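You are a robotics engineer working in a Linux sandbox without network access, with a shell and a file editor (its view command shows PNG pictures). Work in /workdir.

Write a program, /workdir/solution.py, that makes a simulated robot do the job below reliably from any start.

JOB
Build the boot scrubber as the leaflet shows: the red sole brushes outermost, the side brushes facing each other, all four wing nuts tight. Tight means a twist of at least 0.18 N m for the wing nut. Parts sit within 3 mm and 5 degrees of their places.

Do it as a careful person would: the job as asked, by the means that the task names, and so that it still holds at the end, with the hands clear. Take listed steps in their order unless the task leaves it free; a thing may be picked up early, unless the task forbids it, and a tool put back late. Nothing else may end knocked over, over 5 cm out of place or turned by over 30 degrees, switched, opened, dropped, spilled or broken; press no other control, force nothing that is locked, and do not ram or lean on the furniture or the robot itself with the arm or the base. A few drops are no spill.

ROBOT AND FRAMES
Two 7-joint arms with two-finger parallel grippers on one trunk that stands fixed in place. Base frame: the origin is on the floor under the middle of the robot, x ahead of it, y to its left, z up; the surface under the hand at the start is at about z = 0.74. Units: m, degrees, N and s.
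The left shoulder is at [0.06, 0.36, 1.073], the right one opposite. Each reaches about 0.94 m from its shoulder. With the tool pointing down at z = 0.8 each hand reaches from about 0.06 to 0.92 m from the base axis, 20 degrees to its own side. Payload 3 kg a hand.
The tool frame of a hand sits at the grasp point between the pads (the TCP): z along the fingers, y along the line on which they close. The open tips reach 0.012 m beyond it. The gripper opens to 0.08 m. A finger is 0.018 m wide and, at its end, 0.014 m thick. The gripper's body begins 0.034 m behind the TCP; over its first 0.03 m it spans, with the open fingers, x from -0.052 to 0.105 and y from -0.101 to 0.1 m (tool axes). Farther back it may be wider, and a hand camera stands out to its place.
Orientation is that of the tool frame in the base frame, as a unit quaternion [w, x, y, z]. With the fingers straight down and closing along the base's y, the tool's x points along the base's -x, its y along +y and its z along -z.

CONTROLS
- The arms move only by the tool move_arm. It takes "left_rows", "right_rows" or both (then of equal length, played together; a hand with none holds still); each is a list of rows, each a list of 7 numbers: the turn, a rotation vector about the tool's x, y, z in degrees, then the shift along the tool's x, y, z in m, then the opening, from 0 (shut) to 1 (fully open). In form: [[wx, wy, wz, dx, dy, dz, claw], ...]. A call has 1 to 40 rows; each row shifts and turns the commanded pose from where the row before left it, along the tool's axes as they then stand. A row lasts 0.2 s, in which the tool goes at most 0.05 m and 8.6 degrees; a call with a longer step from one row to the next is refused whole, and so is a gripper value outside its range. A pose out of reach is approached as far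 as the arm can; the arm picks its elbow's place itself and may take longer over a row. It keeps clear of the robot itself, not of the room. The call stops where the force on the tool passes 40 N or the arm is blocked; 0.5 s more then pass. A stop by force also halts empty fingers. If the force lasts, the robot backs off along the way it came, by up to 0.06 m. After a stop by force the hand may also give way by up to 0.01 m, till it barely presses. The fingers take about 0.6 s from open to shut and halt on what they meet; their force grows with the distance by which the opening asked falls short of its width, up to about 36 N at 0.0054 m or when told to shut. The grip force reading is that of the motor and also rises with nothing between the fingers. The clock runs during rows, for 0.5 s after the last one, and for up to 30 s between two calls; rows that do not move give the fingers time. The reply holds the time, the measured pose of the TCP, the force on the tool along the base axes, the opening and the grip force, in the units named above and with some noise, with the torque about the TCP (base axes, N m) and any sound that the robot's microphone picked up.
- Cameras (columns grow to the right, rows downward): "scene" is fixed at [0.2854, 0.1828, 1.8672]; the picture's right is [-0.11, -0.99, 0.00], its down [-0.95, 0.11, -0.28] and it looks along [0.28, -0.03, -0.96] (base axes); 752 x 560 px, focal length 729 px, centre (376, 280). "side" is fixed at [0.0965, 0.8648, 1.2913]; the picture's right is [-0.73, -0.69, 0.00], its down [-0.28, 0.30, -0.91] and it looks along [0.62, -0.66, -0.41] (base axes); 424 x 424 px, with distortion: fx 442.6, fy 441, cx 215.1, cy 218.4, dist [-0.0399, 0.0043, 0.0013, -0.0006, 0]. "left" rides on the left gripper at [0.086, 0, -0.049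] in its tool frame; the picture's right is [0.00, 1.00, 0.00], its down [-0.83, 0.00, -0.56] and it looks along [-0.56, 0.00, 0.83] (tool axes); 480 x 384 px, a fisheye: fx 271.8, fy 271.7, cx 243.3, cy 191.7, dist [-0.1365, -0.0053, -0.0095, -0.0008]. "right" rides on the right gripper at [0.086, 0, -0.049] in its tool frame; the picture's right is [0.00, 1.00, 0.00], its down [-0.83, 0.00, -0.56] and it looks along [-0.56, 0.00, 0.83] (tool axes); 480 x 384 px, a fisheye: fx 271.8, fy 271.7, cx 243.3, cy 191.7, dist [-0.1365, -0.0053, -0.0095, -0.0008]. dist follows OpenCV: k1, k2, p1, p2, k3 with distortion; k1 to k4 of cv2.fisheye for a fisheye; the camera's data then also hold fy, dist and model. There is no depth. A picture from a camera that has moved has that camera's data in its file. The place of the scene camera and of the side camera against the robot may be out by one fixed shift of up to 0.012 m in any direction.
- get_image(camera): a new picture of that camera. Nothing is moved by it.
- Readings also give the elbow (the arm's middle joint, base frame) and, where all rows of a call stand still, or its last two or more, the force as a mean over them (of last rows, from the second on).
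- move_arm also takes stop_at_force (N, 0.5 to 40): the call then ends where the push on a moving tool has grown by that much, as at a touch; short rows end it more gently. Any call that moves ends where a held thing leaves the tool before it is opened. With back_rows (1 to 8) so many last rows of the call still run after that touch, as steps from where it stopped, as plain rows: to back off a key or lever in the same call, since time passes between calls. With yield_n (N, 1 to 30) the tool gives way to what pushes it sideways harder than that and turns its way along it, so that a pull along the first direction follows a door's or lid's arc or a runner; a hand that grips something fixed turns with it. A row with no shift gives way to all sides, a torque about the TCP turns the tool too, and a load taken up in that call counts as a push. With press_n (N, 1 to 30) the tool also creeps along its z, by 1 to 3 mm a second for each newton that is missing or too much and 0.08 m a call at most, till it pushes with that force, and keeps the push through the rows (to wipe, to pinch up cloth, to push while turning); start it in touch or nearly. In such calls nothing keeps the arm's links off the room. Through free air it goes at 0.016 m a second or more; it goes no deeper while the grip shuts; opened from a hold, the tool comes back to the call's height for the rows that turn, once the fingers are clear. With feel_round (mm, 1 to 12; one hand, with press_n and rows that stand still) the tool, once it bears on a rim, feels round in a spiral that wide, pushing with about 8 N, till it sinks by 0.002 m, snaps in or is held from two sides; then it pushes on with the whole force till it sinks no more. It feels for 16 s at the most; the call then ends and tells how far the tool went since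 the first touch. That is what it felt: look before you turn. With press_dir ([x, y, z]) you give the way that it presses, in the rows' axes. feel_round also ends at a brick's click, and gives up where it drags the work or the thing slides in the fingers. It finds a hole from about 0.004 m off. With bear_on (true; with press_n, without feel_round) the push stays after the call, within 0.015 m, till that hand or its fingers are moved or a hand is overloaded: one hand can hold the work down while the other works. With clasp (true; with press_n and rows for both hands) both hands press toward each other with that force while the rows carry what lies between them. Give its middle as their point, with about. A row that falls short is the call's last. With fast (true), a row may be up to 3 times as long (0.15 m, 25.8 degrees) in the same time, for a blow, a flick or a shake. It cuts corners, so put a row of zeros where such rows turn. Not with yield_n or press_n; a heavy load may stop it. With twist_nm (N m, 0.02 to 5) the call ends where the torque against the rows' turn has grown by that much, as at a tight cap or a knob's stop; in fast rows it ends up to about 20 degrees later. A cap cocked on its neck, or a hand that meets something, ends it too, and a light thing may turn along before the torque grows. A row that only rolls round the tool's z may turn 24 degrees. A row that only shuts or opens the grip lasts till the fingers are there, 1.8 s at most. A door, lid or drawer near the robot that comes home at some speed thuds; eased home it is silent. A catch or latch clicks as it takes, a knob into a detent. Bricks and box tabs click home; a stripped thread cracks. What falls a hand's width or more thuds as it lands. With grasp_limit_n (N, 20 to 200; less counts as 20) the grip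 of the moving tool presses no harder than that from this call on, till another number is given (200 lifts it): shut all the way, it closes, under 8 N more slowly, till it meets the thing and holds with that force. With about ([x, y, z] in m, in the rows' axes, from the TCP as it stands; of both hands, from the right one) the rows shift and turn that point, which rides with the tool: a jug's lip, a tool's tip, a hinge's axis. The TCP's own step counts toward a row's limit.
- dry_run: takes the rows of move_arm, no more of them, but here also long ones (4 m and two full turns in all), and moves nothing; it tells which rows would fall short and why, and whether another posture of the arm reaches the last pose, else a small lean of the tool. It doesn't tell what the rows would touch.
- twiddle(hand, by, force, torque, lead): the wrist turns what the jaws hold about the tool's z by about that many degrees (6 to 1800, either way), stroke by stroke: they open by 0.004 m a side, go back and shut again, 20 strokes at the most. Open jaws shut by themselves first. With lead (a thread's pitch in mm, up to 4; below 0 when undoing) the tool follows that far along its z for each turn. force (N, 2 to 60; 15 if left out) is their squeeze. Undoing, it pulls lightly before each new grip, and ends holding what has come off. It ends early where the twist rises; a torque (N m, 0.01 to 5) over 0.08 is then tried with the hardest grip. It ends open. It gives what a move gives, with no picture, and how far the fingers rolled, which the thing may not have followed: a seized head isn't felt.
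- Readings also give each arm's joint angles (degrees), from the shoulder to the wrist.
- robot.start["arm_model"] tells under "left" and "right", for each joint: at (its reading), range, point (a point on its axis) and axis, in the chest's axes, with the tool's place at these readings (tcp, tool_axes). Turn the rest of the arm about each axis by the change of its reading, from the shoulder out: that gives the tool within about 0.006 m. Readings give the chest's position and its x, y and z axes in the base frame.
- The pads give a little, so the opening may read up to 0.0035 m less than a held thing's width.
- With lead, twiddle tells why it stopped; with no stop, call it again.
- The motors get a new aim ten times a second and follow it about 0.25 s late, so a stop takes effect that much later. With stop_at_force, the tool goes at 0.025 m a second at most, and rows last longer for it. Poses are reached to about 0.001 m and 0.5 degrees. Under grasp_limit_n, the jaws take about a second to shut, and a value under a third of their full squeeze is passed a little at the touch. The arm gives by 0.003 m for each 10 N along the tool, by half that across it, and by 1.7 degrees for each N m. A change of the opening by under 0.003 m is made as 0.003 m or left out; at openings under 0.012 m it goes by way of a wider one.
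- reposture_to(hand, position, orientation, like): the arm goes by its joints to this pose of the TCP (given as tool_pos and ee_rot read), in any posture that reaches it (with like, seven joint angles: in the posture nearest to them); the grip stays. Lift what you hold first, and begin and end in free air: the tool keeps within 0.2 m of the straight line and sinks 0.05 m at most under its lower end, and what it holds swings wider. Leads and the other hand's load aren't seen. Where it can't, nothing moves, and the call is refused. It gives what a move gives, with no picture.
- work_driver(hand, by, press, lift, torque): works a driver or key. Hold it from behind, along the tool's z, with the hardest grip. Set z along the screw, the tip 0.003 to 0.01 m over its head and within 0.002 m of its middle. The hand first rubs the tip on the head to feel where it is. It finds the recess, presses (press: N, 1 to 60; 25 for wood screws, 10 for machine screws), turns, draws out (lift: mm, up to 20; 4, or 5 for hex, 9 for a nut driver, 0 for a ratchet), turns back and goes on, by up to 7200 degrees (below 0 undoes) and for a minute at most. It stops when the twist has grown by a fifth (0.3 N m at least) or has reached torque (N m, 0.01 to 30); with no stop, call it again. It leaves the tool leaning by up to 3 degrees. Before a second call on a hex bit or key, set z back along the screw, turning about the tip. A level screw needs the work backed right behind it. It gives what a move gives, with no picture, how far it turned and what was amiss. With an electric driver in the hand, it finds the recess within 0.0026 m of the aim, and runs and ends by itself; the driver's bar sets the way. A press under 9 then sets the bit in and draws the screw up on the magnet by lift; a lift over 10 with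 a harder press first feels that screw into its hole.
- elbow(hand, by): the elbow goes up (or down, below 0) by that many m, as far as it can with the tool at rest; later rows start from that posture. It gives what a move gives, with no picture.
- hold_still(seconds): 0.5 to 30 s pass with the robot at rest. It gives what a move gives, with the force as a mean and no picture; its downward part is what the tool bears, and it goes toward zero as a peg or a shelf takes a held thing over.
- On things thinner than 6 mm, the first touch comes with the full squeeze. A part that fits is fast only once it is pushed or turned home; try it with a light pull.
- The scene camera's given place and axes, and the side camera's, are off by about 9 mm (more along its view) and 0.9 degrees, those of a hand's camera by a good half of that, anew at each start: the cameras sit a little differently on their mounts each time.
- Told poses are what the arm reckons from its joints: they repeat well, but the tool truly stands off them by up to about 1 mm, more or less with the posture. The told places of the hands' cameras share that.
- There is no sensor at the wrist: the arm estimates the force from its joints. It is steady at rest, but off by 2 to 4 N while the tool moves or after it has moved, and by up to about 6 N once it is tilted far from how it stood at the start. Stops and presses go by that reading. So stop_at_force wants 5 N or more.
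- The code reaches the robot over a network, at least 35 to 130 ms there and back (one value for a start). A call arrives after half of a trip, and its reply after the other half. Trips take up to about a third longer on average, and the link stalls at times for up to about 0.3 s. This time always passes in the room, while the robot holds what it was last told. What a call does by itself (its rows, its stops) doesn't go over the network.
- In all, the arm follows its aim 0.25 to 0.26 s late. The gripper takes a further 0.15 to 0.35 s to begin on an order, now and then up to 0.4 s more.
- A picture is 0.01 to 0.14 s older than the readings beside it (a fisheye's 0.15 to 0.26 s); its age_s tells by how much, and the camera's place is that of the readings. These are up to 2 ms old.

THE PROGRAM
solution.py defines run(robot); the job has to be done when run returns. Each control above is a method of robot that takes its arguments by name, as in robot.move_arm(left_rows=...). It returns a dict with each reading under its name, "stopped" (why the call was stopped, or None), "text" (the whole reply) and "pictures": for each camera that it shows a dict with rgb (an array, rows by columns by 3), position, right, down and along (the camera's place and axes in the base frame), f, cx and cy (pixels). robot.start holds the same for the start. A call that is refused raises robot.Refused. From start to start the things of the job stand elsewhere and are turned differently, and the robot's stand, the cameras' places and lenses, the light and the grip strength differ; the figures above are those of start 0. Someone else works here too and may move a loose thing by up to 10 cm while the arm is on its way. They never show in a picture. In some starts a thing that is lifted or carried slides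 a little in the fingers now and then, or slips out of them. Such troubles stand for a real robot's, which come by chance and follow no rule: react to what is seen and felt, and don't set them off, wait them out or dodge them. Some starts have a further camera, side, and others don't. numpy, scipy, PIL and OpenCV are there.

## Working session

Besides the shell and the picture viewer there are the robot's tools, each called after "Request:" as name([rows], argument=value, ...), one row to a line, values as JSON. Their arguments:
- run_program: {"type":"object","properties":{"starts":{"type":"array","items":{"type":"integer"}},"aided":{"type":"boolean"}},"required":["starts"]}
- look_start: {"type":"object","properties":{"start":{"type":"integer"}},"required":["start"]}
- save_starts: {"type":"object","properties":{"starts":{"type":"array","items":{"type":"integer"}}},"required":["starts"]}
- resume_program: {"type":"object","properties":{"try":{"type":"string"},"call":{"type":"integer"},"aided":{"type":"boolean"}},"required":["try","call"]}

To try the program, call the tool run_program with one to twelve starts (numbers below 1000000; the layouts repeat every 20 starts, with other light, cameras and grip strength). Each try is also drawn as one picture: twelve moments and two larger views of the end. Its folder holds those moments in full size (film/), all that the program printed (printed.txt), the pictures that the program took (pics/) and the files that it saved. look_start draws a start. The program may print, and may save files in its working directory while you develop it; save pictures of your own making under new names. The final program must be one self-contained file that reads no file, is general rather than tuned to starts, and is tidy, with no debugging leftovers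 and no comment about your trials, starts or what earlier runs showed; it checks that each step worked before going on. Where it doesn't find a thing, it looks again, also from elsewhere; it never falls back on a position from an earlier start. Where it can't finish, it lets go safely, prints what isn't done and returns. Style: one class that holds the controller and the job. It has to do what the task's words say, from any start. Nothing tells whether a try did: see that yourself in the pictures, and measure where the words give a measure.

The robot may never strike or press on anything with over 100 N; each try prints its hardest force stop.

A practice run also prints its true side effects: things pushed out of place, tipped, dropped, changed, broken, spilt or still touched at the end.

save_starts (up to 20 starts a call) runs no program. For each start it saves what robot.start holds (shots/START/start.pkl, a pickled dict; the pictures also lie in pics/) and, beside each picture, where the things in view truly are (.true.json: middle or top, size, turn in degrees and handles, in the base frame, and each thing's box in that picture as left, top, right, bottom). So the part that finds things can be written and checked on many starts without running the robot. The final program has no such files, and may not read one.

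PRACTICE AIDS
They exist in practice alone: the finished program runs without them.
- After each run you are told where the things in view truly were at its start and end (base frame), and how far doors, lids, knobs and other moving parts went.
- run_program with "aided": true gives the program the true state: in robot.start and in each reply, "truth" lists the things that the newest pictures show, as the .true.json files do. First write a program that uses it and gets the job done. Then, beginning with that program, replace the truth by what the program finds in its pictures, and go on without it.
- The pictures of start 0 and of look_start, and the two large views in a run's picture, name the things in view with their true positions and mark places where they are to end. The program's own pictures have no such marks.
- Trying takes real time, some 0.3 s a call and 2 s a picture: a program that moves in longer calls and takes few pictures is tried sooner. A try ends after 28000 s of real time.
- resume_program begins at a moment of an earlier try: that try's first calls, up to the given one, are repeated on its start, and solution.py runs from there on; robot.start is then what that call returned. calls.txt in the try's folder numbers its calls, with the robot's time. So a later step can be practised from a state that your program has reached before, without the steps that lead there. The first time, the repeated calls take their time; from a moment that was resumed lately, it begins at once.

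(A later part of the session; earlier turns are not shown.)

Request:
run_program(starts=[0,1,8,10], aided=true)

```text
start 0: the program ran to its end; ended at 120 s after 90 calls; force stops 0; side effects: none; picture: runs/004_start0/film.png
truly, at the start (base frame, m): scrubber base middle [0.675, 0.065, 0.795], turned -90.0 degrees; stiff sole brush middle [0.736, 0.419, 0.765], turned -71.0 degrees; soft sole brush middle [0.488, 0.259, 0.761], turned -149.0 degrees; soft sole brush middle [0.867, 0.469, 0.753], turned -98.0 degrees; stiff sole brush middle [0.645, 0.393, 0.765], turned -88.0 degrees; clamp bar middle [0.584, -0.185, 0.754], turned 0.0 degrees; side brush middle [0.712, -0.185, 0.767], turned 0.0 degrees; clamp bar middle [0.64, -0.185, 0.754], turned 0.0 degrees; side brush middle [0.798, -0.185, 0.767], turned 0.0 degrees; spacer middle [0.552, 0.415, 0.76], turned 113.0 degrees; spacer middle [0.747, 0.271, 0.76], turned -15.0 degrees; spacer middle [0.688, 0.28, 0.76], turned 89.0 degrees; spacer middle [0.816, 0.208, 0.749], turned -177.0 degrees; wing nut middle [0.659, -0.341, 0.756], turned -40.0 degrees; wing nut middle [0.674, -0.295, 0.756], turned 18.0 degrees; wing nut middle [0.733, -0.32, 0.758], turned -90.0 degrees
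truly, at the end (base frame, m): scrubber base middle [0.675, 0.065, 0.795], turned -90.0 degrees; stiff sole brush middle [0.736, 0.419, 0.765], turned -71.0 degrees; soft sole brush middle [0.488, 0.259, 0.761], turned -149.0 degrees; soft sole brush middle [0.867, 0.469, 0.753], turned -98.0 degrees; stiff sole brush middle [0.645, 0.393, 0.765], turned -88.0 degrees; clamp bar middle [0.584, -0.185, 0.754], turned 0.0 degrees; side brush middle [0.712, -0.185, 0.767], turned 0.0 degrees; clamp bar middle [0.64, -0.185, 0.754], turned 0.0 degrees; side brush middle [0.798, -0.185, 0.767], turned 0.0 degrees; spacer middle [0.552, 0.415, 0.76], turned 113.0 degrees; spacer middle [0.747, 0.271, 0.76], turned -15.0 degrees; spacer middle [0.688, 0.28, 0.76], turned 89.0 degrees; spacer middle [0.816, 0.208, 0.749], turned -177.0 degrees; wing nut middle [0.659, -0.341, 0.756], turned -40.0 degrees; wing nut middle [0.674, -0.295, 0.756], turned 18.0 degrees; wing nut middle [0.733, -0.32, 0.758], turned -90.0 degrees
.21] None F [1.1, 0.2, -0.4] w 0.0799 t 2.36 69.8
go right 6 [ 533.1 -120.   984.5] err [ -5.4 -53.6  -2. ] [-0.25 -0.3  -0.07] None F [-0.9, -1.8, 1.1] w 0.0799 t 2.43 72.6
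go right 6 [643.9  65.  910.5] err [ -4.8 -53.8  -0.1] [ 0.34 -0.23  0.23] None F [1.1, -2.8, 1.5] w 0.0799 t 2.02 74.8
go right 4 [728.3  65.  904.5] err [-31.  -53.4   1.6] [-0.03 -9.61 -0.11] None F [-0.5, -0.2, 0.9] w 0.0799 t 1.51 76.3
go right 9 [666.5  79.7 912.6] err [-31.9 -53.7  -8.8] [-0.02 -9.75 -0.03] None F [2.8, -0.6, 0.4] w 0.0799 t 3.45 79.2
go right 17 [669.2  49.  912.6] err [-31.9 -53.6  -8.3] [ 0.13 -9.8   0.14] None F [-0.3, 0.4, 0.4] w 0.0799 t 3.98 83.7
go right 9 [688.   54.1 912.6] err [-32.5 -53.5  -5. ] [ 0.21 -9.74  0.34] None F [-0.6, -1.7, 1.7] w 0.0799 t 1.96 86.5
go right 9 [688.   54.1 912.6] err [-32.3 -54.2  -5.3] [ 0.15 -9.42 -0.1 ] None F [1.2, -1.7, 1.5] w 0.0799 t 1.71 88.9
go right 10 [ 500. -300.  980.] err [-41.2 -54.3 -38.4] [ 0.23 -9.87  0.  ] None F [1.7, -1.2, -0.9] w 0.0799 t 2.55 91.5
go right 6 [ 707.  -341.   824.6] err [-17.2 -53.3  -1.6] [-0.2  -9.73  0.26] None F [1.3, 0.2, -0.5] w 0.0799 t 1.75 93.7
go right 6 [ 664.2 -346.2  822.8] err [-16.  -54.1  -8. ] [ 0.01 -9.57  0.16] None F [4.2, -0.2, 1.5] w 0.0799 t 2.59 95.9
go right 6 [ 722.  -295.   824.6] err [-17.5 -53.3   1.4] [-0.08 -9.5   0.24] None F [0.5, -0.4, 0.4] w 0.0799 t 2.08 98.2
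go right 6 [ 679.2 -300.2  822.8] err [-16.6 -54.   -5.7] [ 0.22 -9.66  0.16] None F [-0.9, 0.0, 0.6] w 0.0799 t 1.5 100.4
go right 6 [ 781.  -320.   826.6] err [-18.8 -53.5  11.7] [ 0.04 -9.73  0.34] None F [1.3, -2.2, -0.5] w 0.0799 t 1.67 102.6
go right 6 [ 738.2 -325.2  824.8] err [-17.2 -53.3   4.5] [ 0.01 -9.57  0.16] None F [0.8, 0.0, 0.9] w 0.0799 t 2.39 104.9
go right 6 [ 668.7 -185.   849.2] err [-21.1 -53.5  -8. ] [-0.08 -9.73  0.24] None F [0.1, -0.7, -1.0] w 0.0799 t 1.82 107.1
go right 9 [ 636.7 -194.   845.6] err [-20.  -53.6 -12.7] [ 0.03 -9.64  0.06] None F [1.5, -0.3, 1.8] w 0.0799 t 2.85 110.0
go right 9 [ 826.7 -185.   862.2] err [-25.  -53.3  18.8] [ 0.27 -9.5   0.31] None F [-0.9, 0.4, -0.5] w 0.0799 t 2.35 112.8
go right 9 [ 794.7 -194.   858.6] err [-24.8 -52.9  13.4] [-0.38 -9.66 -0.03] None F [1.2, -1.6, 0.4] w 0.0799 t 3.01 115.7
go right 9 [ 500. -300.  980.] err [-40.2 -53.1 -38.2] [-0.23 -9.87  0.23] None F [1.7, -0.9, 0.3] w 0.0799 t 2.26 118.3
go right 5 [ 420. -450. 1050.] err [-50.7 -52.9 -52.3] [-0.11 -9.76  0.34] None F [0.4, -0.8, -0.3] w 0.0799 t 1.04 119.9

start 1: the program ran to its end; ended at 122 s after 90 calls; force stops 1, the hardest at 49 N; side effects: none; picture: runs/004_start1/film.png
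truly, at the start (base frame, m): scrubber base middle [0.772, -0.095, 0.795], turned 169.0 degrees; stiff sole brush middle [0.785, 0.28, 0.765], turned -95.0 degrees; soft sole brush middle [0.552, 0.174, 0.761], turned 21.0 degrees; soft sole brush middle [0.839, 0.224, 0.765], turned 94.0 degrees; stiff sole brush middle [0.712, 0.237, 0.765], turned -90.0 degrees; clamp bar middle [0.634, -0.335, 0.754], turned 0.0 degrees; side brush middle [0.762, -0.335, 0.767], turned 0.0 degrees; clamp bar middle [0.69, -0.335, 0.754], turned 0.0 degrees; side brush middle [0.848, -0.335, 0.767], turned 0.0 degrees; spacer middle [0.576, 0.091, 0.751], turned -129.0 degrees; spacer middle [0.666, 0.082, 0.76], turned -110.0 degrees; spacer middle [0.808, 0.044, 0.749], turned -170.0 degrees; spacer middle [0.899, 0.17, 0.749], turned 84.0 degrees; wing nut middle [0.669, -0.516, 0.747], turned 110.0 degrees; wing nut middle [0.717, -0.47, 0.758], turned -90.0 degrees; wing nut middle [0.762, -0.468, 0.756], turned 110.0 degrees
truly, at the end (base frame, m): scrubber base middle [0.772, -0.095, 0.795], turned 169.0 degrees; stiff sole brush middle [0.773, 0.287, 0.765], turned -94.0 degrees; soft sole brush middle [0.547, 0.167, 0.761], turned 31.0 degrees; soft sole brush middle [0.829, 0.233, 0.765], turned 96.0 degrees; stiff sole brush middle [0.699, 0.238, 0.765], turned -88.0 degrees; clamp bar middle [0.634, -0.335, 0.754], turned 0.0 degrees; side brush middle [0.762, -0.335, 0.767], turned 0.0 degrees; clamp bar middle [0.69, -0.335, 0.754], turned 0.0 degrees; side brush middle [0.848, -0.335, 0.767], turned 0.0 degrees; spacer middle [0.576, 0.091, 0.751], turned -129.0 degrees; spacer middle [0.661, 0.086, 0.76], turned -107.0 degrees; spacer middle [0.808, 0.044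, 0.749], turned -170.0 degrees; spacer middle [0.899, 0.17, 0.749], turned 84.0 degrees; wing nut middle [0.669, -0.516, 0.747], turned 110.0 degrees; wing nut middle [0.717, -0.47, 0.758], turned -90.0 degrees; wing nut middle [0.762, -0.468, 0.756], turned 110.0 degrees
 err [ -5.9 -53.2  -0.2] [-0.13  0.15 -0.09] None F [0.2, 1.1, 0.4] w 0.0801 t 3.17 74.0
go right 5 [740.9 -95.  910.5] err [ -6.2 -53.7  -0.5] [-0.23  0.23  0.  ] None F [-1.8, -0.1, -0.2] w 0.0801 t 1.87 76.0
go right 4 [825.3 -95.  904.5] err [-46.8 -53.9   2.7] [ -0.25 -14.83  -0.05] None F [0.7, 1.1, -1.6] w 0.0801 t 1.62 77.5
go right 9 [763.5 -80.3 912.6] err [-47.1 -53.6 -13. ] [  0.17 -14.49  -0.13] None F [0.8, 1.8, -1.1] w 0.0801 t 3.29 80.4
go right 17 [ 766.2 -111.   912.6] err [-47.3 -53.4 -12.9] [ -0.07 -14.56   0.25] None F [0.1, 0.0, -1.3] w 0.0801 t 3.22 84.9
go right 9 [ 785.  -105.9  912.6] err [-48.2 -53.6  -7.2] [  0.11 -14.4    0.23] None F [-1.5, 1.4, -1.2] w 0.0801 t 2.38 87.7
go right 9 [ 785.  -105.9  912.6] err [-47.5 -53.3  -7.1] [ -0.11 -14.67  -0.12] None F [-0.3, 1.1, -0.6] w 0.0801 t 1.67 90.2
go right 9 [ 500. -300.  980.] err [-55.7 -54.6 -81. ] [  0.   -14.7    0.11] None F [-0.7, 2.0, -1.2] w 0.0801 t 2.18 92.7
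go right 8 [ 717.  -516.   815.6] err [-20.3 -53.9 -21.5] [ -0.1  -14.54   0.13] None F [-0.4, 2.5, -1.9] w 0.0801 t 2.8 95.3
go right 6 [ 674.2 -521.2  813.8] err [-18.9 -54.5 -31.5] [ -0.2  -14.59   0.09] None F [-0.7, 1.6, -1.2] w 0.0801 t 2.42 97.5
go right 6 [ 765.  -470.   826.6] err [-24.6 -53.9  -8.9] [  0.16 -14.54   0.33] None F [0.7, 1.0, -0.6] w 0.0801 t 1.62 99.8
go right 6 [ 722.2 -475.2  824.8] err [-23.  -53.9 -20.1] [ -0.18 -14.86   0.04] None F [-0.1, 1.5, -1.4] w 0.0801 t 1.66 102.0
go right 6 [ 810.  -468.   824.6] err [-25.5 -53.5   2.2] [ -0.08 -14.66   0.24] None F [-0.8, 1.0, -1.0] w 0.0801 t 2.07 104.2
go right 6 [ 767.2 -473.2  822.8] err [-23.7 -54.3  -7.9] [ 1.000e-02 -1.468e+01 -6.000e-02] None F [0.2, 1.2, -1.3] w 0.0801 t 1.71 106.5
go right 6 [ 718.7 -335.   849.2] err [-29.4 -54.2 -21.4] [ -0.21 -14.66   0.14] None F [-0.6, 0.2, -0.2] w 0.0801 t 1.85 108.7
go right 9 [ 686.7 -344.   845.6] err [-27.2 -53.8 -29. ] [ -0.31 -14.39   0.29] None F [-0.7, 1.3, -1.5] w 0.0801 t 2.14 111.6
go right 9 [ 876.7 -335.   862.2] err [-37.4 -53.1  17.6] [ -0.23 -14.43   0.03] None F [-0.7, 0.5, -0.2] w 0.0801 t 2.85 114.5
go right 9 [ 844.7 -344.   858.6] err [-35.2 -53.   10.5] [ -0.05 -14.77   0.2 ] None F [-0.9, 0.3, -1.8] w 0.0801 t 2.21 117.4
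go right 9 [ 500. -300.  980.] err [-55.1 -54.5 -81.3] [ -0.11 -14.7   -0.11] None F [-0.6, 1.1, -0.8] w 0.0801 t 1.78 120.0
go right 5 [ 420. -450. 1050.] err [ -70.7  -54.  -102.9] [  0.   -14.7    0.11] None F [-1.8, 0.7, 0.0] w 0.0801 t 1.68 121.7

start 8: the program ran to its end; ended at 127 s after 90 calls; force stops 1, the hardest at 40 N; side effects: none; picture: runs/004_start8/film.png
truly, at the start (base frame, m): scrubber base middle [0.675, -0.035, 0.795], turned -90.0 degrees; stiff sole brush middle [0.737, 0.343, 0.765], turned 93.0 degrees; soft sole brush middle [0.516, 0.165, 0.753], turned -89.0 degrees; soft sole brush middle [0.827, 0.348, 0.765], turned 110.0 degrees; stiff sole brush middle [0.662, 0.287, 0.765], turned -90.0 degrees; clamp bar middle [0.584, -0.285, 0.754], turned 0.0 degrees; side brush middle [0.712, -0.285, 0.767], turned 0.0 degrees; clamp bar middle [0.64, -0.285, 0.754], turned 0.0 degrees; side brush middle [0.851, -0.317, 0.766], turned -112.0 degrees; spacer middle [0.491, 0.142, 0.751], turned 90.0 degrees; spacer middle [0.629, 0.159, 0.76], turned -180.0 degrees; spacer middle [0.664, 0.106, 0.751], turned -123.0 degrees; spacer middle [0.827, 0.216, 0.76], turned -49.0 degrees; wing nut middle [0.854, -0.45, 0.747], turned 8.0 degrees; wing nut middle [0.667, -0.42, 0.758], turned -90.0 degrees; wing nut middle [0.709, -0.419, 0.756], turned -65.0 degrees
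truly, at the end (base frame, m): scrubber base middle [0.678, -0.041, 0.795], turned -92.0 degrees; stiff sole brush middle [0.737, 0.343, 0.765], turned 93.0 degrees; soft sole brush middle [0.485, 0.16, 0.753], turned -73.0 degrees; soft sole brush middle [0.827, 0.348, 0.765], turned 110.0 degrees; stiff sole brush middle [0.662, 0.287, 0.765], turned -90.0 degrees; clamp bar middle [0.584, -0.285, 0.754], turned 0.0 degrees; side brush middle [0.712, -0.285, 0.767], turned 0.0 degrees; clamp bar middle [0.64, -0.285, 0.754], turned 0.0 degrees; side brush middle [0.851, -0.317, 0.766], turned -112.0 degrees; spacer middle [0.46, 0.132, 0.751], turned 90.0 degrees; spacer middle [0.629, 0.159, 0.76], turned -180.0 degrees; spacer middle [0.664, 0.106, 0.751], turned -123.0 degrees; spacer middle [0.827, 0.216, 0.76], turned -49.0 degrees; wing nut middle [0.854, -0.45, 0.747], turned 8.0 degrees; wing nut middle [0.667, -0.42, 0.758], turned -90.0 degrees; wing nut middle [0.709, -0.419, 0.756], turned -65.0 degrees
None F [2.0, -0.6, -1.0] w 0.0799 t 2.77 72.9
go right 6 [ 533.1 -120.   984.5] err [ -4.4 -63.9  -1.4] [-0.11  0.15  0.02] None F [3.3, -2.1, -1.0] w 0.0799 t 2.67 75.7
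go right 4 [643.9 -35.  910.5] err [ -4.4 -63.4  -0.8] [0.11 0.23 0.23] None F [1.1, -0.9, -0.3] w 0.0799 t 1.56 77.6
go right 4 [728.3 -35.  904.5] err [-11.9 -63.8  -0.7] [ 0.06 -2.46  0.22] None F [2.4, -0.6, -0.4] w 0.0799 t 2.04 79.5
go right 9 [666.5 -20.3 912.6] err [-12.4 -63.4  -2.4] [ 0.14 -2.57  0.25] None F [0.4, -1.1, -0.1] w 0.0799 t 3.01 82.6
go right 17 [669.2 -51.  912.6] err [-12.4 -63.6  -3.2] [ 0.   -2.2   0.05] None F [1.8, -1.1, -0.1] w 0.0799 t 3.66 87.2
go right 9 [688.  -45.9 912.6] err [-12.6 -64.   -2.2] [-0.04 -2.43  0.11] None F [-0.8, -1.2, 0.8] w 0.0799 t 2.27 90.1
go right 9 [688.  -45.9 912.6] err [-12.4 -63.2  -1.9] [-0.13 -2.61  0.12] None F [0.9, -0.6, 0.2] w 0.0799 t 2.06 92.8
go right 9 [ 500. -300.  980.] err [-15.  -64.7  -9.4] [ 0.   -2.29  0.11] None F [1.4, -0.2, -1.1] w 0.0799 t 2.35 95.2
go right 11 [ 902.  -450.   815.6] err [-82.1 -35.9  33.4] [ 0.27 -5.24  0.31] None F [0.8, -2.1, 0.1] w 0.0799 t 3.44 98.3
go right 6 [ 859.2 -455.2  813.8] err [-81.4 -36.   30.6] [-0.09 -5.3   0.18] None F [0.1, -0.6, 1.2] w 0.0799 t 2.61 100.7
go right 6 [ 715.  -420.   826.6] err [-81.6 -36.5  17. ] [-0.2  -5.13  0.26] None F [0.9, -1.6, -0.2] w 0.0799 t 1.94 103.0
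go right 6 [ 672.2 -425.2  824.8] err [-81.4 -36.9  13.5] [ 0.   -5.09  0.29] None F [2.0, -0.9, 0.7] w 0.0799 t 2.09 105.3
go right 6 [ 757.  -419.   824.6] err [-82.  -36.3  20.8] [-0.18 -5.24  0.37] None F [1.2, -1.8, -0.7] w 0.0799 t 2.71 107.7
go right 6 [ 714.2 -424.2  822.8] err [-81.8 -36.8  17. ] [-0.04 -5.19  0.18] None F [0.9, 0.9, -0.1] w 0.0799 t 2.18 110.0
go right 6 [ 668.7 -285.   849.2] err [-84.1 -37.4  12.8] [-0.1  -5.24  0.13] None F [1.3, 0.3, -0.6] w 0.0799 t 1.62 112.3
go right 9 [ 636.7 -294.   845.6] err [-83.5 -36.6   9.9] [-0.07 -5.09  0.28] None F [0.4, -0.4, -0.4] w 0.0799 t 2.5 115.3
go right 9 [ 879.7 -317.   861.2] err [-86.1 -36.2  31.7] [ 0.   -5.13  0.  ] None F [0.6, -0.4, 0.5] w 0.0799 t 2.12 118.2
go right 9 [ 847.7 -326.   857.6] err [-85.7 -35.9  28.8] [-0.06 -5.5   0.28] None F [0.7, 0.0, 1.0] w 0.0799 t 1.94 121.2
go right 9 [ 500. -300.  980.] err [-94.1 -36.6  -3.4] [-0.11 -5.04  0.  ] None F [1.8, -1.4, -0.3] w 0.0799 t 2.49 124.5
go right 5 [ 420. -450. 1050.] err [-100.1  -37.1  -10.1] [-0.11 -5.04  0.11] None F [1.4, 0.2, 0.0] w 0.0799 t 1.91 126.8

start 10: the program ran to its end; ended at 122 s after 90 calls; force stops 0; side effects: none; picture: runs/004_start10/film.png
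truly, at the start (base frame, m): scrubber base middle [0.706, 0.006, 0.795], turned 177.0 degrees; stiff sole brush middle [0.728, 0.337, 0.765], turned -90.0 degrees; soft sole brush middle [0.503, 0.295, 0.761], turned -168.0 degrees; soft sole brush middle [0.794, 0.337, 0.765], turned -90.0 degrees; stiff sole brush middle [0.662, 0.337, 0.765], turned -90.0 degrees; clamp bar middle [0.584, -0.235, 0.754], turned 0.0 degrees; side brush middle [0.712, -0.235, 0.767], turned 0.0 degrees; clamp bar middle [0.64, -0.235, 0.754], turned 0.0 degrees; side brush middle [0.798, -0.235, 0.767], turned 0.0 degrees; spacer middle [0.502, 0.378, 0.751], turned 155.0 degrees; spacer middle [0.665, 0.216, 0.76], turned -18.0 degrees; spacer middle [0.623, 0.173, 0.76], turned 101.0 degrees; spacer middle [0.84, 0.278, 0.751], turned -8.0 degrees; wing nut middle [0.626, -0.394, 0.756], turned -59.0 degrees; wing nut middle [0.667, -0.37, 0.758], turned -90.0 degrees; wing nut middle [0.733, -0.37, 0.758], turned -90.0 degrees
truly, at the end (base frame, m): scrubber base middle [0.706, 0.006, 0.795], turned 177.0 degrees; stiff sole brush middle [0.728, 0.337, 0.765], turned -90.0 degrees; soft sole brush middle [0.503, 0.295, 0.761], turned -168.0 degrees; soft sole brush middle [0.794, 0.337, 0.765], turned -90.0 degrees; stiff sole brush middle [0.662, 0.337, 0.765], turned -90.0 degrees; clamp bar middle [0.584, -0.235, 0.754], turned 0.0 degrees; side brush middle [0.712, -0.235, 0.767], turned 0.0 degrees; clamp bar middle [0.64, -0.235, 0.754], turned 0.0 degrees; side brush middle [0.798, -0.235, 0.767], turned 0.0 degrees; spacer middle [0.502, 0.378, 0.751], turned 155.0 degrees; spacer middle [0.665, 0.216, 0.76], turned -18.0 degrees; spacer middle [0.623, 0.173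, 0.76], turned 101.0 degrees; spacer middle [0.84, 0.278, 0.751], turned -8.0 degrees; wing nut middle [0.626, -0.394, 0.756], turned -59.0 degrees; wing nut middle [0.667, -0.37, 0.758], turned -90.0 degrees; wing nut middle [0.733, -0.37, 0.758], turned -90.0 degrees
  -0.8] [-0.11  0.04  0.02] None F [0.4, 1.6, 0.5] w 0.08 t 2.31 71.9
go right 6 [ 533.1 -120.   984.5] err [ -4.5 -63.9  -0.9] [-0.02 -0.08 -0.11] None F [0.1, 0.9, 0.5] w 0.08 t 2.74 74.7
go right 5 [674.9   6.  910.5] err [ -4.9 -63.7  -1. ] [ 0.   -0.23  0.  ] None F [0.5, 0.0, 0.1] w 0.08 t 2.42 76.8
go right 4 [759.3   6.  904.5] err [-32.1 -63.5   1.5] [ -0.19 -10.08   0.17] None F [0.3, 0.8, 0.4] w 0.08 t 1.75 78.3
go right 9 [697.5  20.7 912.6] err [-32.1 -63.6  -8.9] [ 0.17 -9.86 -0.04] None F [0.2, 0.6, 0.6] w 0.08 t 2.71 81.2
go right 17 [700.2 -10.  912.6] err [-32.7 -63.8  -8.4] [-0.03 -9.77  0.14] None F [-0.2, 0.5, 0.0] w 0.08 t 4.2 85.7
go right 9 [719.   -4.9 912.6] err [-32.9 -63.6  -5.9] [-0.03 -9.78 -0.03] None F [-0.8, -0.2, -0.3] w 0.08 t 2.05 88.5
go right 9 [719.   -4.9 912.6] err [-33.4 -63.6  -5.4] [ -0.12 -10.03  -0.03] None F [1.3, 1.1, 0.2] w 0.08 t 1.94 91.0
go right 9 [ 500. -300.  980.] err [-41.  -63.1 -43.9] [ -0.23 -10.1    0.11] None F [1.1, -0.7, -0.7] w 0.08 t 2.71 93.4
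go right 6 [ 674.  -394.   824.6] err [-17.2 -63.7 -11.4] [ 0.11 -9.84 -0.01] None F [-0.7, -0.3, -0.8] w 0.08 t 2.48 95.6
go right 6 [ 631.2 -399.2  822.8] err [-16.3 -64.3 -18.9] [-0.01 -9.93  0.16] None F [1.4, -0.1, 0.4] w 0.08 t 2.18 97.9
go right 6 [ 715.  -370.   826.6] err [-17.8 -64.2  -4.7] [-0.21 -9.84  0.14] None F [0.5, 0.9, 0.0] w 0.08 t 1.84 100.1
go right 6 [ 672.2 -375.2  824.8] err [-16.8 -64.  -11. ] [-0.03 -9.67  0.05] None F [-0.5, 0.4, -0.7] w 0.08 t 1.99 102.4
go right 6 [ 781.  -370.   826.6] err [-18.2 -63.9   6.5] [-0.1  -9.73  0.13] None F [-0.3, 0.3, -0.9] w 0.08 t 1.94 104.7
go right 6 [ 738.2 -375.2  824.8] err [-17.4 -64.5  -0.3] [ -0.31 -10.05   0.05] None F [-0.4, -0.2, -0.3] w 0.08 t 2.28 107.0
go right 6 [ 668.7 -235.   849.2] err [-20.7 -64.2 -13. ] [ 0.01 -9.84  0.11] None F [1.4, 0.0, 0.0] w 0.08 t 2.06 109.2
go right 9 [ 636.7 -244.   845.6] err [-20.  -64.2 -18.1] [-0.19 -9.94  0.22] None F [-1.2, -0.2, -0.1] w 0.08 t 2.12 112.1
go right 9 [ 826.7 -235.   862.2] err [-25.  -64.   13.7] [-0.1  -9.84  0.13] None F [-0.1, -0.3, -1.1] w 0.08 t 2.77 115.0
go right 9 [ 794.7 -244.   858.6] err [-24.  -63.9   8.8] [-0.03 -9.97  0.13] None F [-1.0, -0.5, -0.7] w 0.08 t 2.41 117.9
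go right 9 [ 500. -300.  980.] err [-40.5 -63.5 -44. ] [ -0.34 -10.21  -0.23] None F [-1.2, 0.1, -0.1] w 0.08 t 2.55 120.4
go right 5 [ 420. -450. 1050.] err [-51.8 -63.3 -58. ] [ -0.23 -10.1    0.  ] None F [-0.1, 0.5, 0.2] w 0.08 t 2.11 122.0
```

```bash
ls /workdir/runs; cd /workdir; ls -l --time-style=full-iso runs/*/log.pkl runs/*/solution.py
```

```text
002_start0
003_start2
004_start0
004_start1
004_start10
004_start8
-rw-r--r-- 1 agent agent  8490934 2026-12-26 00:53:08.725124246 +0000 runs/002_start0/log.pkl
-rw-r--r-- 1 agent agent     2602 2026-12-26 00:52:35.319995299 +0000 runs/002_start0/solution.py
-rw-r--r-- 1 agent agent  2226979 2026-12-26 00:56:40.202796733 +0000 runs/003_start2/log.pkl
-rw-r--r-- 1 agent agent     1210 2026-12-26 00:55:51.693611576 +0000 runs/003_start2/solution.py
-rw-r--r-- 1 agent agent 23541696 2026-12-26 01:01:08.613144487 +0000 runs/004_start0/log.pkl
-rw-r--r-- 1 agent agent     1569 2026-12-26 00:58:35.664165227 +0000 runs/004_start0/solution.py
-rw-r--r-- 1 agent agent 23542960 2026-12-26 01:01:10.025144546 +0000 runs/004_start1/log.pkl
-rw-r--r-- 1 agent agent     1569 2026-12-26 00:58:35.121734329 +0000 runs/004_start1/solution.py
-rw-r--r-- 1 agent agent 23541695 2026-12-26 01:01:12.037144631 +0000 runs/004_start10/log.pkl
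-rw-r--r-- 1 agent agent     1569 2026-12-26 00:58:34.676013690 +0000 runs/004_start10/solution.py
-rw-r--r-- 1 agent agent 23543068 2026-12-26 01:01:14.957144754 +0000 runs/004_start8/log.pkl
-rw-r--r-- 1 agent agent     1569 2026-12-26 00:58:34.156597839 +0000 runs/004_start8/solution.py
```

```bash
cd /workdir; grep -n "go" runs/004_start1/printed.txt | head -33 | cut -c1-150; python3 -c "
import pickle,cv2,numpy as np
L=pickle.load(open('runs/004_start0/log.pkl','rb'))
for i,r in enumerate(L[:28]):
    h=r['cam']
    if h!='scene' and (i<10 or i>21): print(i,r['tag'],h,r['read'][h+'_joint angles'],[ (k,v) for k,v in r['read'].items() if 'allow' in k or 'short' in k], len(r['read']))
print(L[25]['read'].keys())
"
```

```text
1:go left 7 [ 420.  450. 1050.] err [ 0.3 -0.4 -0.6] [-0.23 -0.11  0.  ] None F [1.1, -2.6, -0.3] w 0.0801 t 1.79 2.0
2:go right 6 [ 420. -450. 1050.] err [-0.6 -0.1  0. ] [ 0.11 -0.11  0.11] None F [0.4, 0.8, -1.1] w 0.0801 t 2.16 3.7
3:go left 3 [533.1 420.  984.5] err [ 1.  -0.3  0.1] [0.   0.04 0.  ] None F [-1.1, -2.8, 2.3] w 0.0801 t 1.9 5.4
4:go left 6 [783.1 420.  984.5] err [-7.1 -0.7 -0.6] [-0.11  0.04  0.02] None F [-0.2, -2.4, 2.3] w 0.0801 t 2.51 7.7
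5:go left 7 [763.1 120.  984.5] err [-6.7 53.2 -0.5] [ 0.13 -0.19  0.09] None F [-0.7, -2.0, 1.6] w 0.0801 t 1.89 9.7
6:go left 6 [533.1 120.  984.5] err [-6.5 53.5 -1.6] [0.   0.04 0.  ] None F [0.1, -5.2, 1.0] w 0.0801 t 2.64 12.3
7:go left 7 [740.9 -95.  910.5] err [-6.4 52.8 -0. ] [-0.11 -0.23  0.  ] None F [0.7, -3.1, 1.3] w 0.0801 t 2.2 14.8
8:go left 4 [825.3 -95.  904.5] err [-80.3  53.2   4.6] [ -0.22 -26.68   0.06] None F [-1.9, -1.4, 3.7] w 0.0801 t 1.34 15.8
9:go left 9 [763.5 -80.3 912.6] err [-77.8  53.5 -23.2] [ -0.26 -26.55  -0.12] None F [0.0, -3.2, 2.1] w 0.0801 t 2.25 18.7
10:go left 17 [ 766.2 -111.   912.6] err [-77.6  53.3 -22. ] [-1.000e-02 -2.654e+01 -2.000e-02] None F [-0.3, -1.6, 1.5] w 0.0801 t 3.27 23.1
11:go left 9 [ 785.  -105.9  912.6] err [-83.5  53.2 -16.3] [  4.35 -26.06 -18.52] None F [-3.2, -2.7, 1.9] w 0.0801 t 2.13 26.0
12:go left 9 [ 785.  -105.9  912.6] err [-83.9  51.5 -16.3] [  4.14 -26.16 -18.43] None F [0.0, -1.4, 2.3] w 0.0801 t 2.34 29.2
13:go left 12 [500. 300. 980.] err [ 47.2 122.3 -86.9] [  4.06 -26.36 -18.81] None F [-1.3, -3.9, 2.7] w 0.0801 t 2.44 32.2
14:go left 4 [590.4 174.  888.8] err [ 37.6 100.  -56.8] [  4.23 -26.04 -18.59] None F [-1.2, -2.8, 0.1] w 0.0801 t 1.21 34.0
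15:go left 6 [533.3 155.3 877.4] err [ 46.1 119.5 -81.9] [  4.42 -26.46 -18.64] None F [-0.9, -4.1, 1.6] w 0.0801 t 2.35 36.2
16:go left 8 [877.4 224.  892.8] err [ 6.2  4.5 71.6] [  4.26 -26.28 -18.36] None F [-0.7, -3.9, 1.4] w 0.0801 t 2.25 39.1
17:go left 6 [820.3 205.3 881.4] err [14.3 24.  45.4] [  4.18 -26.17 -18.31] None F [-2.7, -2.2, 0.7] w 0.0801 t 2.12 41.3
18:go left 6 [624.   91.  819.6] err [ 39.2  93.2 -47.3] [  4.33 -26.39 -18.73] None F [-2.0, -3.2, 2.7] w 0.0801 t 2.48 43.5
19:go left 6 [581.2  96.2 817.8] err [ 58.2 107.8 -46.4] [  6.18 -24.64 -23.24] stopped in row 7 (left hand): the force on the tool passed its limit a
20:go left 6 [714.   82.  828.6] err [-0.6  0.   1.5] [-0.24 -0.64 -0.08] None F [0.5, -2.3, 1.2] w 0.0801 t 2.36 47.8
21:go left 6 [671.2  87.2 826.8] err [-0.1 -0.6  1.4] [-0.25 -0.6   0.18] None F [1.7, -3.1, 0.6] w 0.0801 t 2.12 50.0
22:go left 6 [856.   44.  817.6] err [-76.5  17.2   5.8] [ 2.16 -6.35 18.17] None F [-1.2, -4.0, 2.3] w 0.0801 t 2.06 51.9
23:go left 6 [813.2  49.2 815.8] err [-75.4   4.3   1.5] [ 2.02 -6.39 18.19] None F [-2.4, -4.5, 1.4] w 0.0801 t 1.67 54.3
24:go left 6 [947.  170.  817.6] err [-123.5   39.4   18.6] [ 1.74 -6.46 18.48] None F [-1.2, -4.5, 2.4] w 0.0801 t 2.82 57.8
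25:go left 6 [904.2 175.2 815.8] err [-120.6   26.    14. ] [ 1.92 -6.43 18.28] None F [1.7, -2.0, -0.7] w 0.0801 t 2.08 60.1
26:go left 14 [ 420.  450. 1050.] err [-131.5 -164.7  -59.9] [ 1.62 -6.24 24.15] None F [0.3, -4.8, 1.9] w 0.0801 t 4.65 64.1
27:go right 3 [ 533.1 -420.   984.5] err [-0.8 -0.8  0.7] [-0.02  0.15 -0.11] None F [-0.1, 0.7, -0.3] w 0.0801 t 2.0 66.5
28:go right 6 [ 783.1 -420.   984.5] err [-6.4  0.2  1.4] [-0.13 -0.19 -0.09] None F [0.0, 1.1, 1.2] w 0.0801 t 2.34 68.5
29:go right 7 [ 763.1 -120.   984.5] err [ -6.2 -53.    0.2] [-0.13 -0.19 -0.09] None F [0.3, 1.1, -0.1] w 0.0801 t 2.16 70.5
30:go right 6 [ 533.1 -120.   984.5] err [ -5.9 -53.2  -0.2] [-0.13  0.15 -0.09] None F [0.2, 1.1, 0.4] w 0.0801 t 3.17 74.0
31:go right 5 [740.9 -95.  910.5] err [ -6.2 -53.7  -0.5] [-0.23  0.23  0.  ] None F [-1.8, -0.1, -0.2] w 0.0801 t 1.87 76.0
32:go right 4 [825.3 -95.  904.5] err [-46.8 -53.9   2.7] [ -0.25 -14.83  -0.05] None F [0.7, 1.1, -1.6] w 0.0801 t 1.62 77.5
33:go right 9 [763.5 -80.3 912.6] err [-47.1 -53.6 -13. ] [  0.17 -14.49  -0.13] None F [0.8, 1.8, -1.1] w 0.0801 t 3.29 80.4
1 survey left [-0.7, 5.2, -5.8, 122.8, -1.9, 71.7, -5.9] [("left joints allow a turn about the tool's z of", [200.0, -120.0])] 23
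2 survey left [-3.4, 65.2, -3.4, 25.5, 1.3, 109.2, -5.3] [("left joints allow a turn about the tool's z of", [210.0, -120.0])] 22
3 survey left [12.8, 64.6, 2.4, 26.6, 2.6, 107.8, 14.6] [("left joints allow a turn about the tool's z of", [230.0, -100.0])] 22
4 survey left [12.4, 8.8, 7.4, 118.4, 5.6, 71.5, 17.3] [("left joints allow a turn about the tool's z of", [230.0, -100.0])] 23
5 calib left [17.0, 24.6, 6.0, 109.9, -3.7, 45.4, 25.2] [("left joints allow a turn about the tool's z of", [260.0, -100.0])] 23
6 calib left [14.6, 64.5, 7.5, 39.1, 2.2, 102.9, 19.3] [("left joints allow a turn about the tool's z of", [240.0, -100.0])] 22
7 calib left [8.7, 27.7, 14.2, 105.1, -13.5, 50.7, -29.9] [("left joints allow a turn about the tool's z of", [200.0, -160.0])] 23
8 calib left [25.4, 27.4, -3.2, 105.6, 8.3, 45.0, 86.9] [("left joints allow a turn about the tool's z of", [330.0, -60.0])] 23
9 calib left [82.9, 79.7, -87.4, 100.2, 85.5, 81.2, 118.6] [("left joints allow a turn about the tool's z of", [330.0, 0.0])] 22
22 survey right [1.0, 5.4, -7.5, 122.7, -1.7, 71.9, -5.7] [("right joints allow a turn about the tool's z of", [120.0, -200.0])] 23
23 survey right [-3.1, 66.4, -4.7, 23.3, 2.5, 110.2, -5.2] [("right joints allow a turn about the tool's z of", [130.0, -210.0])] 22
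24 survey right [13.2, 63.7, 1.1, 28.3, 3.7, 107.1, 14.6] [("right joints allow a turn about the tool's z of", [100.0, -230.0])] 22
25 survey right [13.2, 8.9, 6.5, 118.4, 5.8, 71.4, 17.2] [("right joints allow a turn about the tool's z of", [100.0, -230.0])] 23
26 calib right [26.1, 34.3, 7.7, 94.0, -5.3, 51.8, 35.5] [("right joints allow a turn about the tool's z of", [110.0, -270.0])] 23
27 calib right [24.6, 70.0, 9.6, 29.2, 0.8, 99.0, 29.5] [("right joints allow a turn about the tool's z of", [90.0, -240.0])] 22
dict_keys(['stopped', 'clock', 'left_tool_pos', 'left_ee_rot', 'left_contact_force', 'left_mean force', 'left_ft_torque', 'left_width', 'left_grasp_force', 'left_joint angles', 'left_elbow', 'right_tool_pos', 'right_ee_rot', 'right_contact_force', 'right_mean force', 'right_ft_torque', 'right_width', 'right_grasp_force', 'right_joint angles', 'right_elbow', "right joints allow a turn about the tool's z of", 'chest position', 'chest axes'])
```

```bash
cd /workdir; cat > tools/cam0.py <<'E'
import numpy as np, cv2, pickle
from scipy.spatial.transform import Rotation as Rot
class Cam:
    def __init__(s,d,corr=np.zeros(6)):
        s.d=d; R=np.column_stack([d['right'],d['down'],d['along']]); u,_,v=np.linalg.svd(R); R=u@v
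        s.R=R@Rot.from_rotvec(corr[3:]).as_matrix(); s.p=np.array(d['position'])+R@corr[:3]; s.rgb=d['rgb']
    def proj(s,P):
        q=(P-s.p)@s.R; r=np.hypot(q[...,0],q[...,1])+1e-12; t=np.arctan2(r,q[...,2]); k=s.d['dist']; t2=t*t
        td=t*(1+t2*(k[0]+t2*(k[1]+t2*(k[2]+t2*k[3]))))
        td=np.where(t>1.2,10,td)
        return np.stack([s.d['f']*td*q[...,0]/r+s.d['cx'],s.d['fy']*td*q[...,1]/r+s.d['cy']],-1)
    def ortho(s,o,ex,ey,w,h,res):
        a,b=np.meshgrid((np.arange(w)-w/2)*res,(np.arange(h)-h/2)*res)
        uv=s.proj(np.array(o)+a[...,None]*np.array(ex)+b[...,None]*np.array(ey)).astype(np.float32)
        return cv2.remap(s.rgb,uv[...,0],uv[...,1],cv2.INTER_CUBIC)
def load(r): return pickle.load(open(f'/workdir/runs/{r}/log.pkl','rb'))
E
python3 -c "
import sys; sys.path.insert(0,'tools')
from cam0 import *
L=load('004_start10')
ids=[i for i,r in enumerate(L) if r['tag']=='calib']
print(ids)
c=Cam(L[ids[6]])
a=np.radians(177); ex=np.array([np.cos(a),np.sin(a),0]); ey=np.array([np.sin(a),-np.cos(a),0])
im=c.ortho([.706,.006,.75],ex,ey,1040,920,.00025)
im=np.clip(im*1.6,0,255).astype(np.uint8)
for k in range(-12,13):
    cv2.line(im,(520+40*k,0),(520+40*k,10),(255,255,255)); cv2.line(im,(0,460+40*k),(10,460+40*k),(255,255,255))
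up=cv2.resize(L[ids[8]]['rgb'],None,fx=2.4,fy=2.4,interpolation=cv2.INTER_CUBIC)[:920,150:1000]
cv2.imwrite('v/a.png',np.hstack([im,up])[:,:,::-1])
"
```

```text
[5, 6, 7, 8, 9, 26, 27, 28, 29, 30]
```

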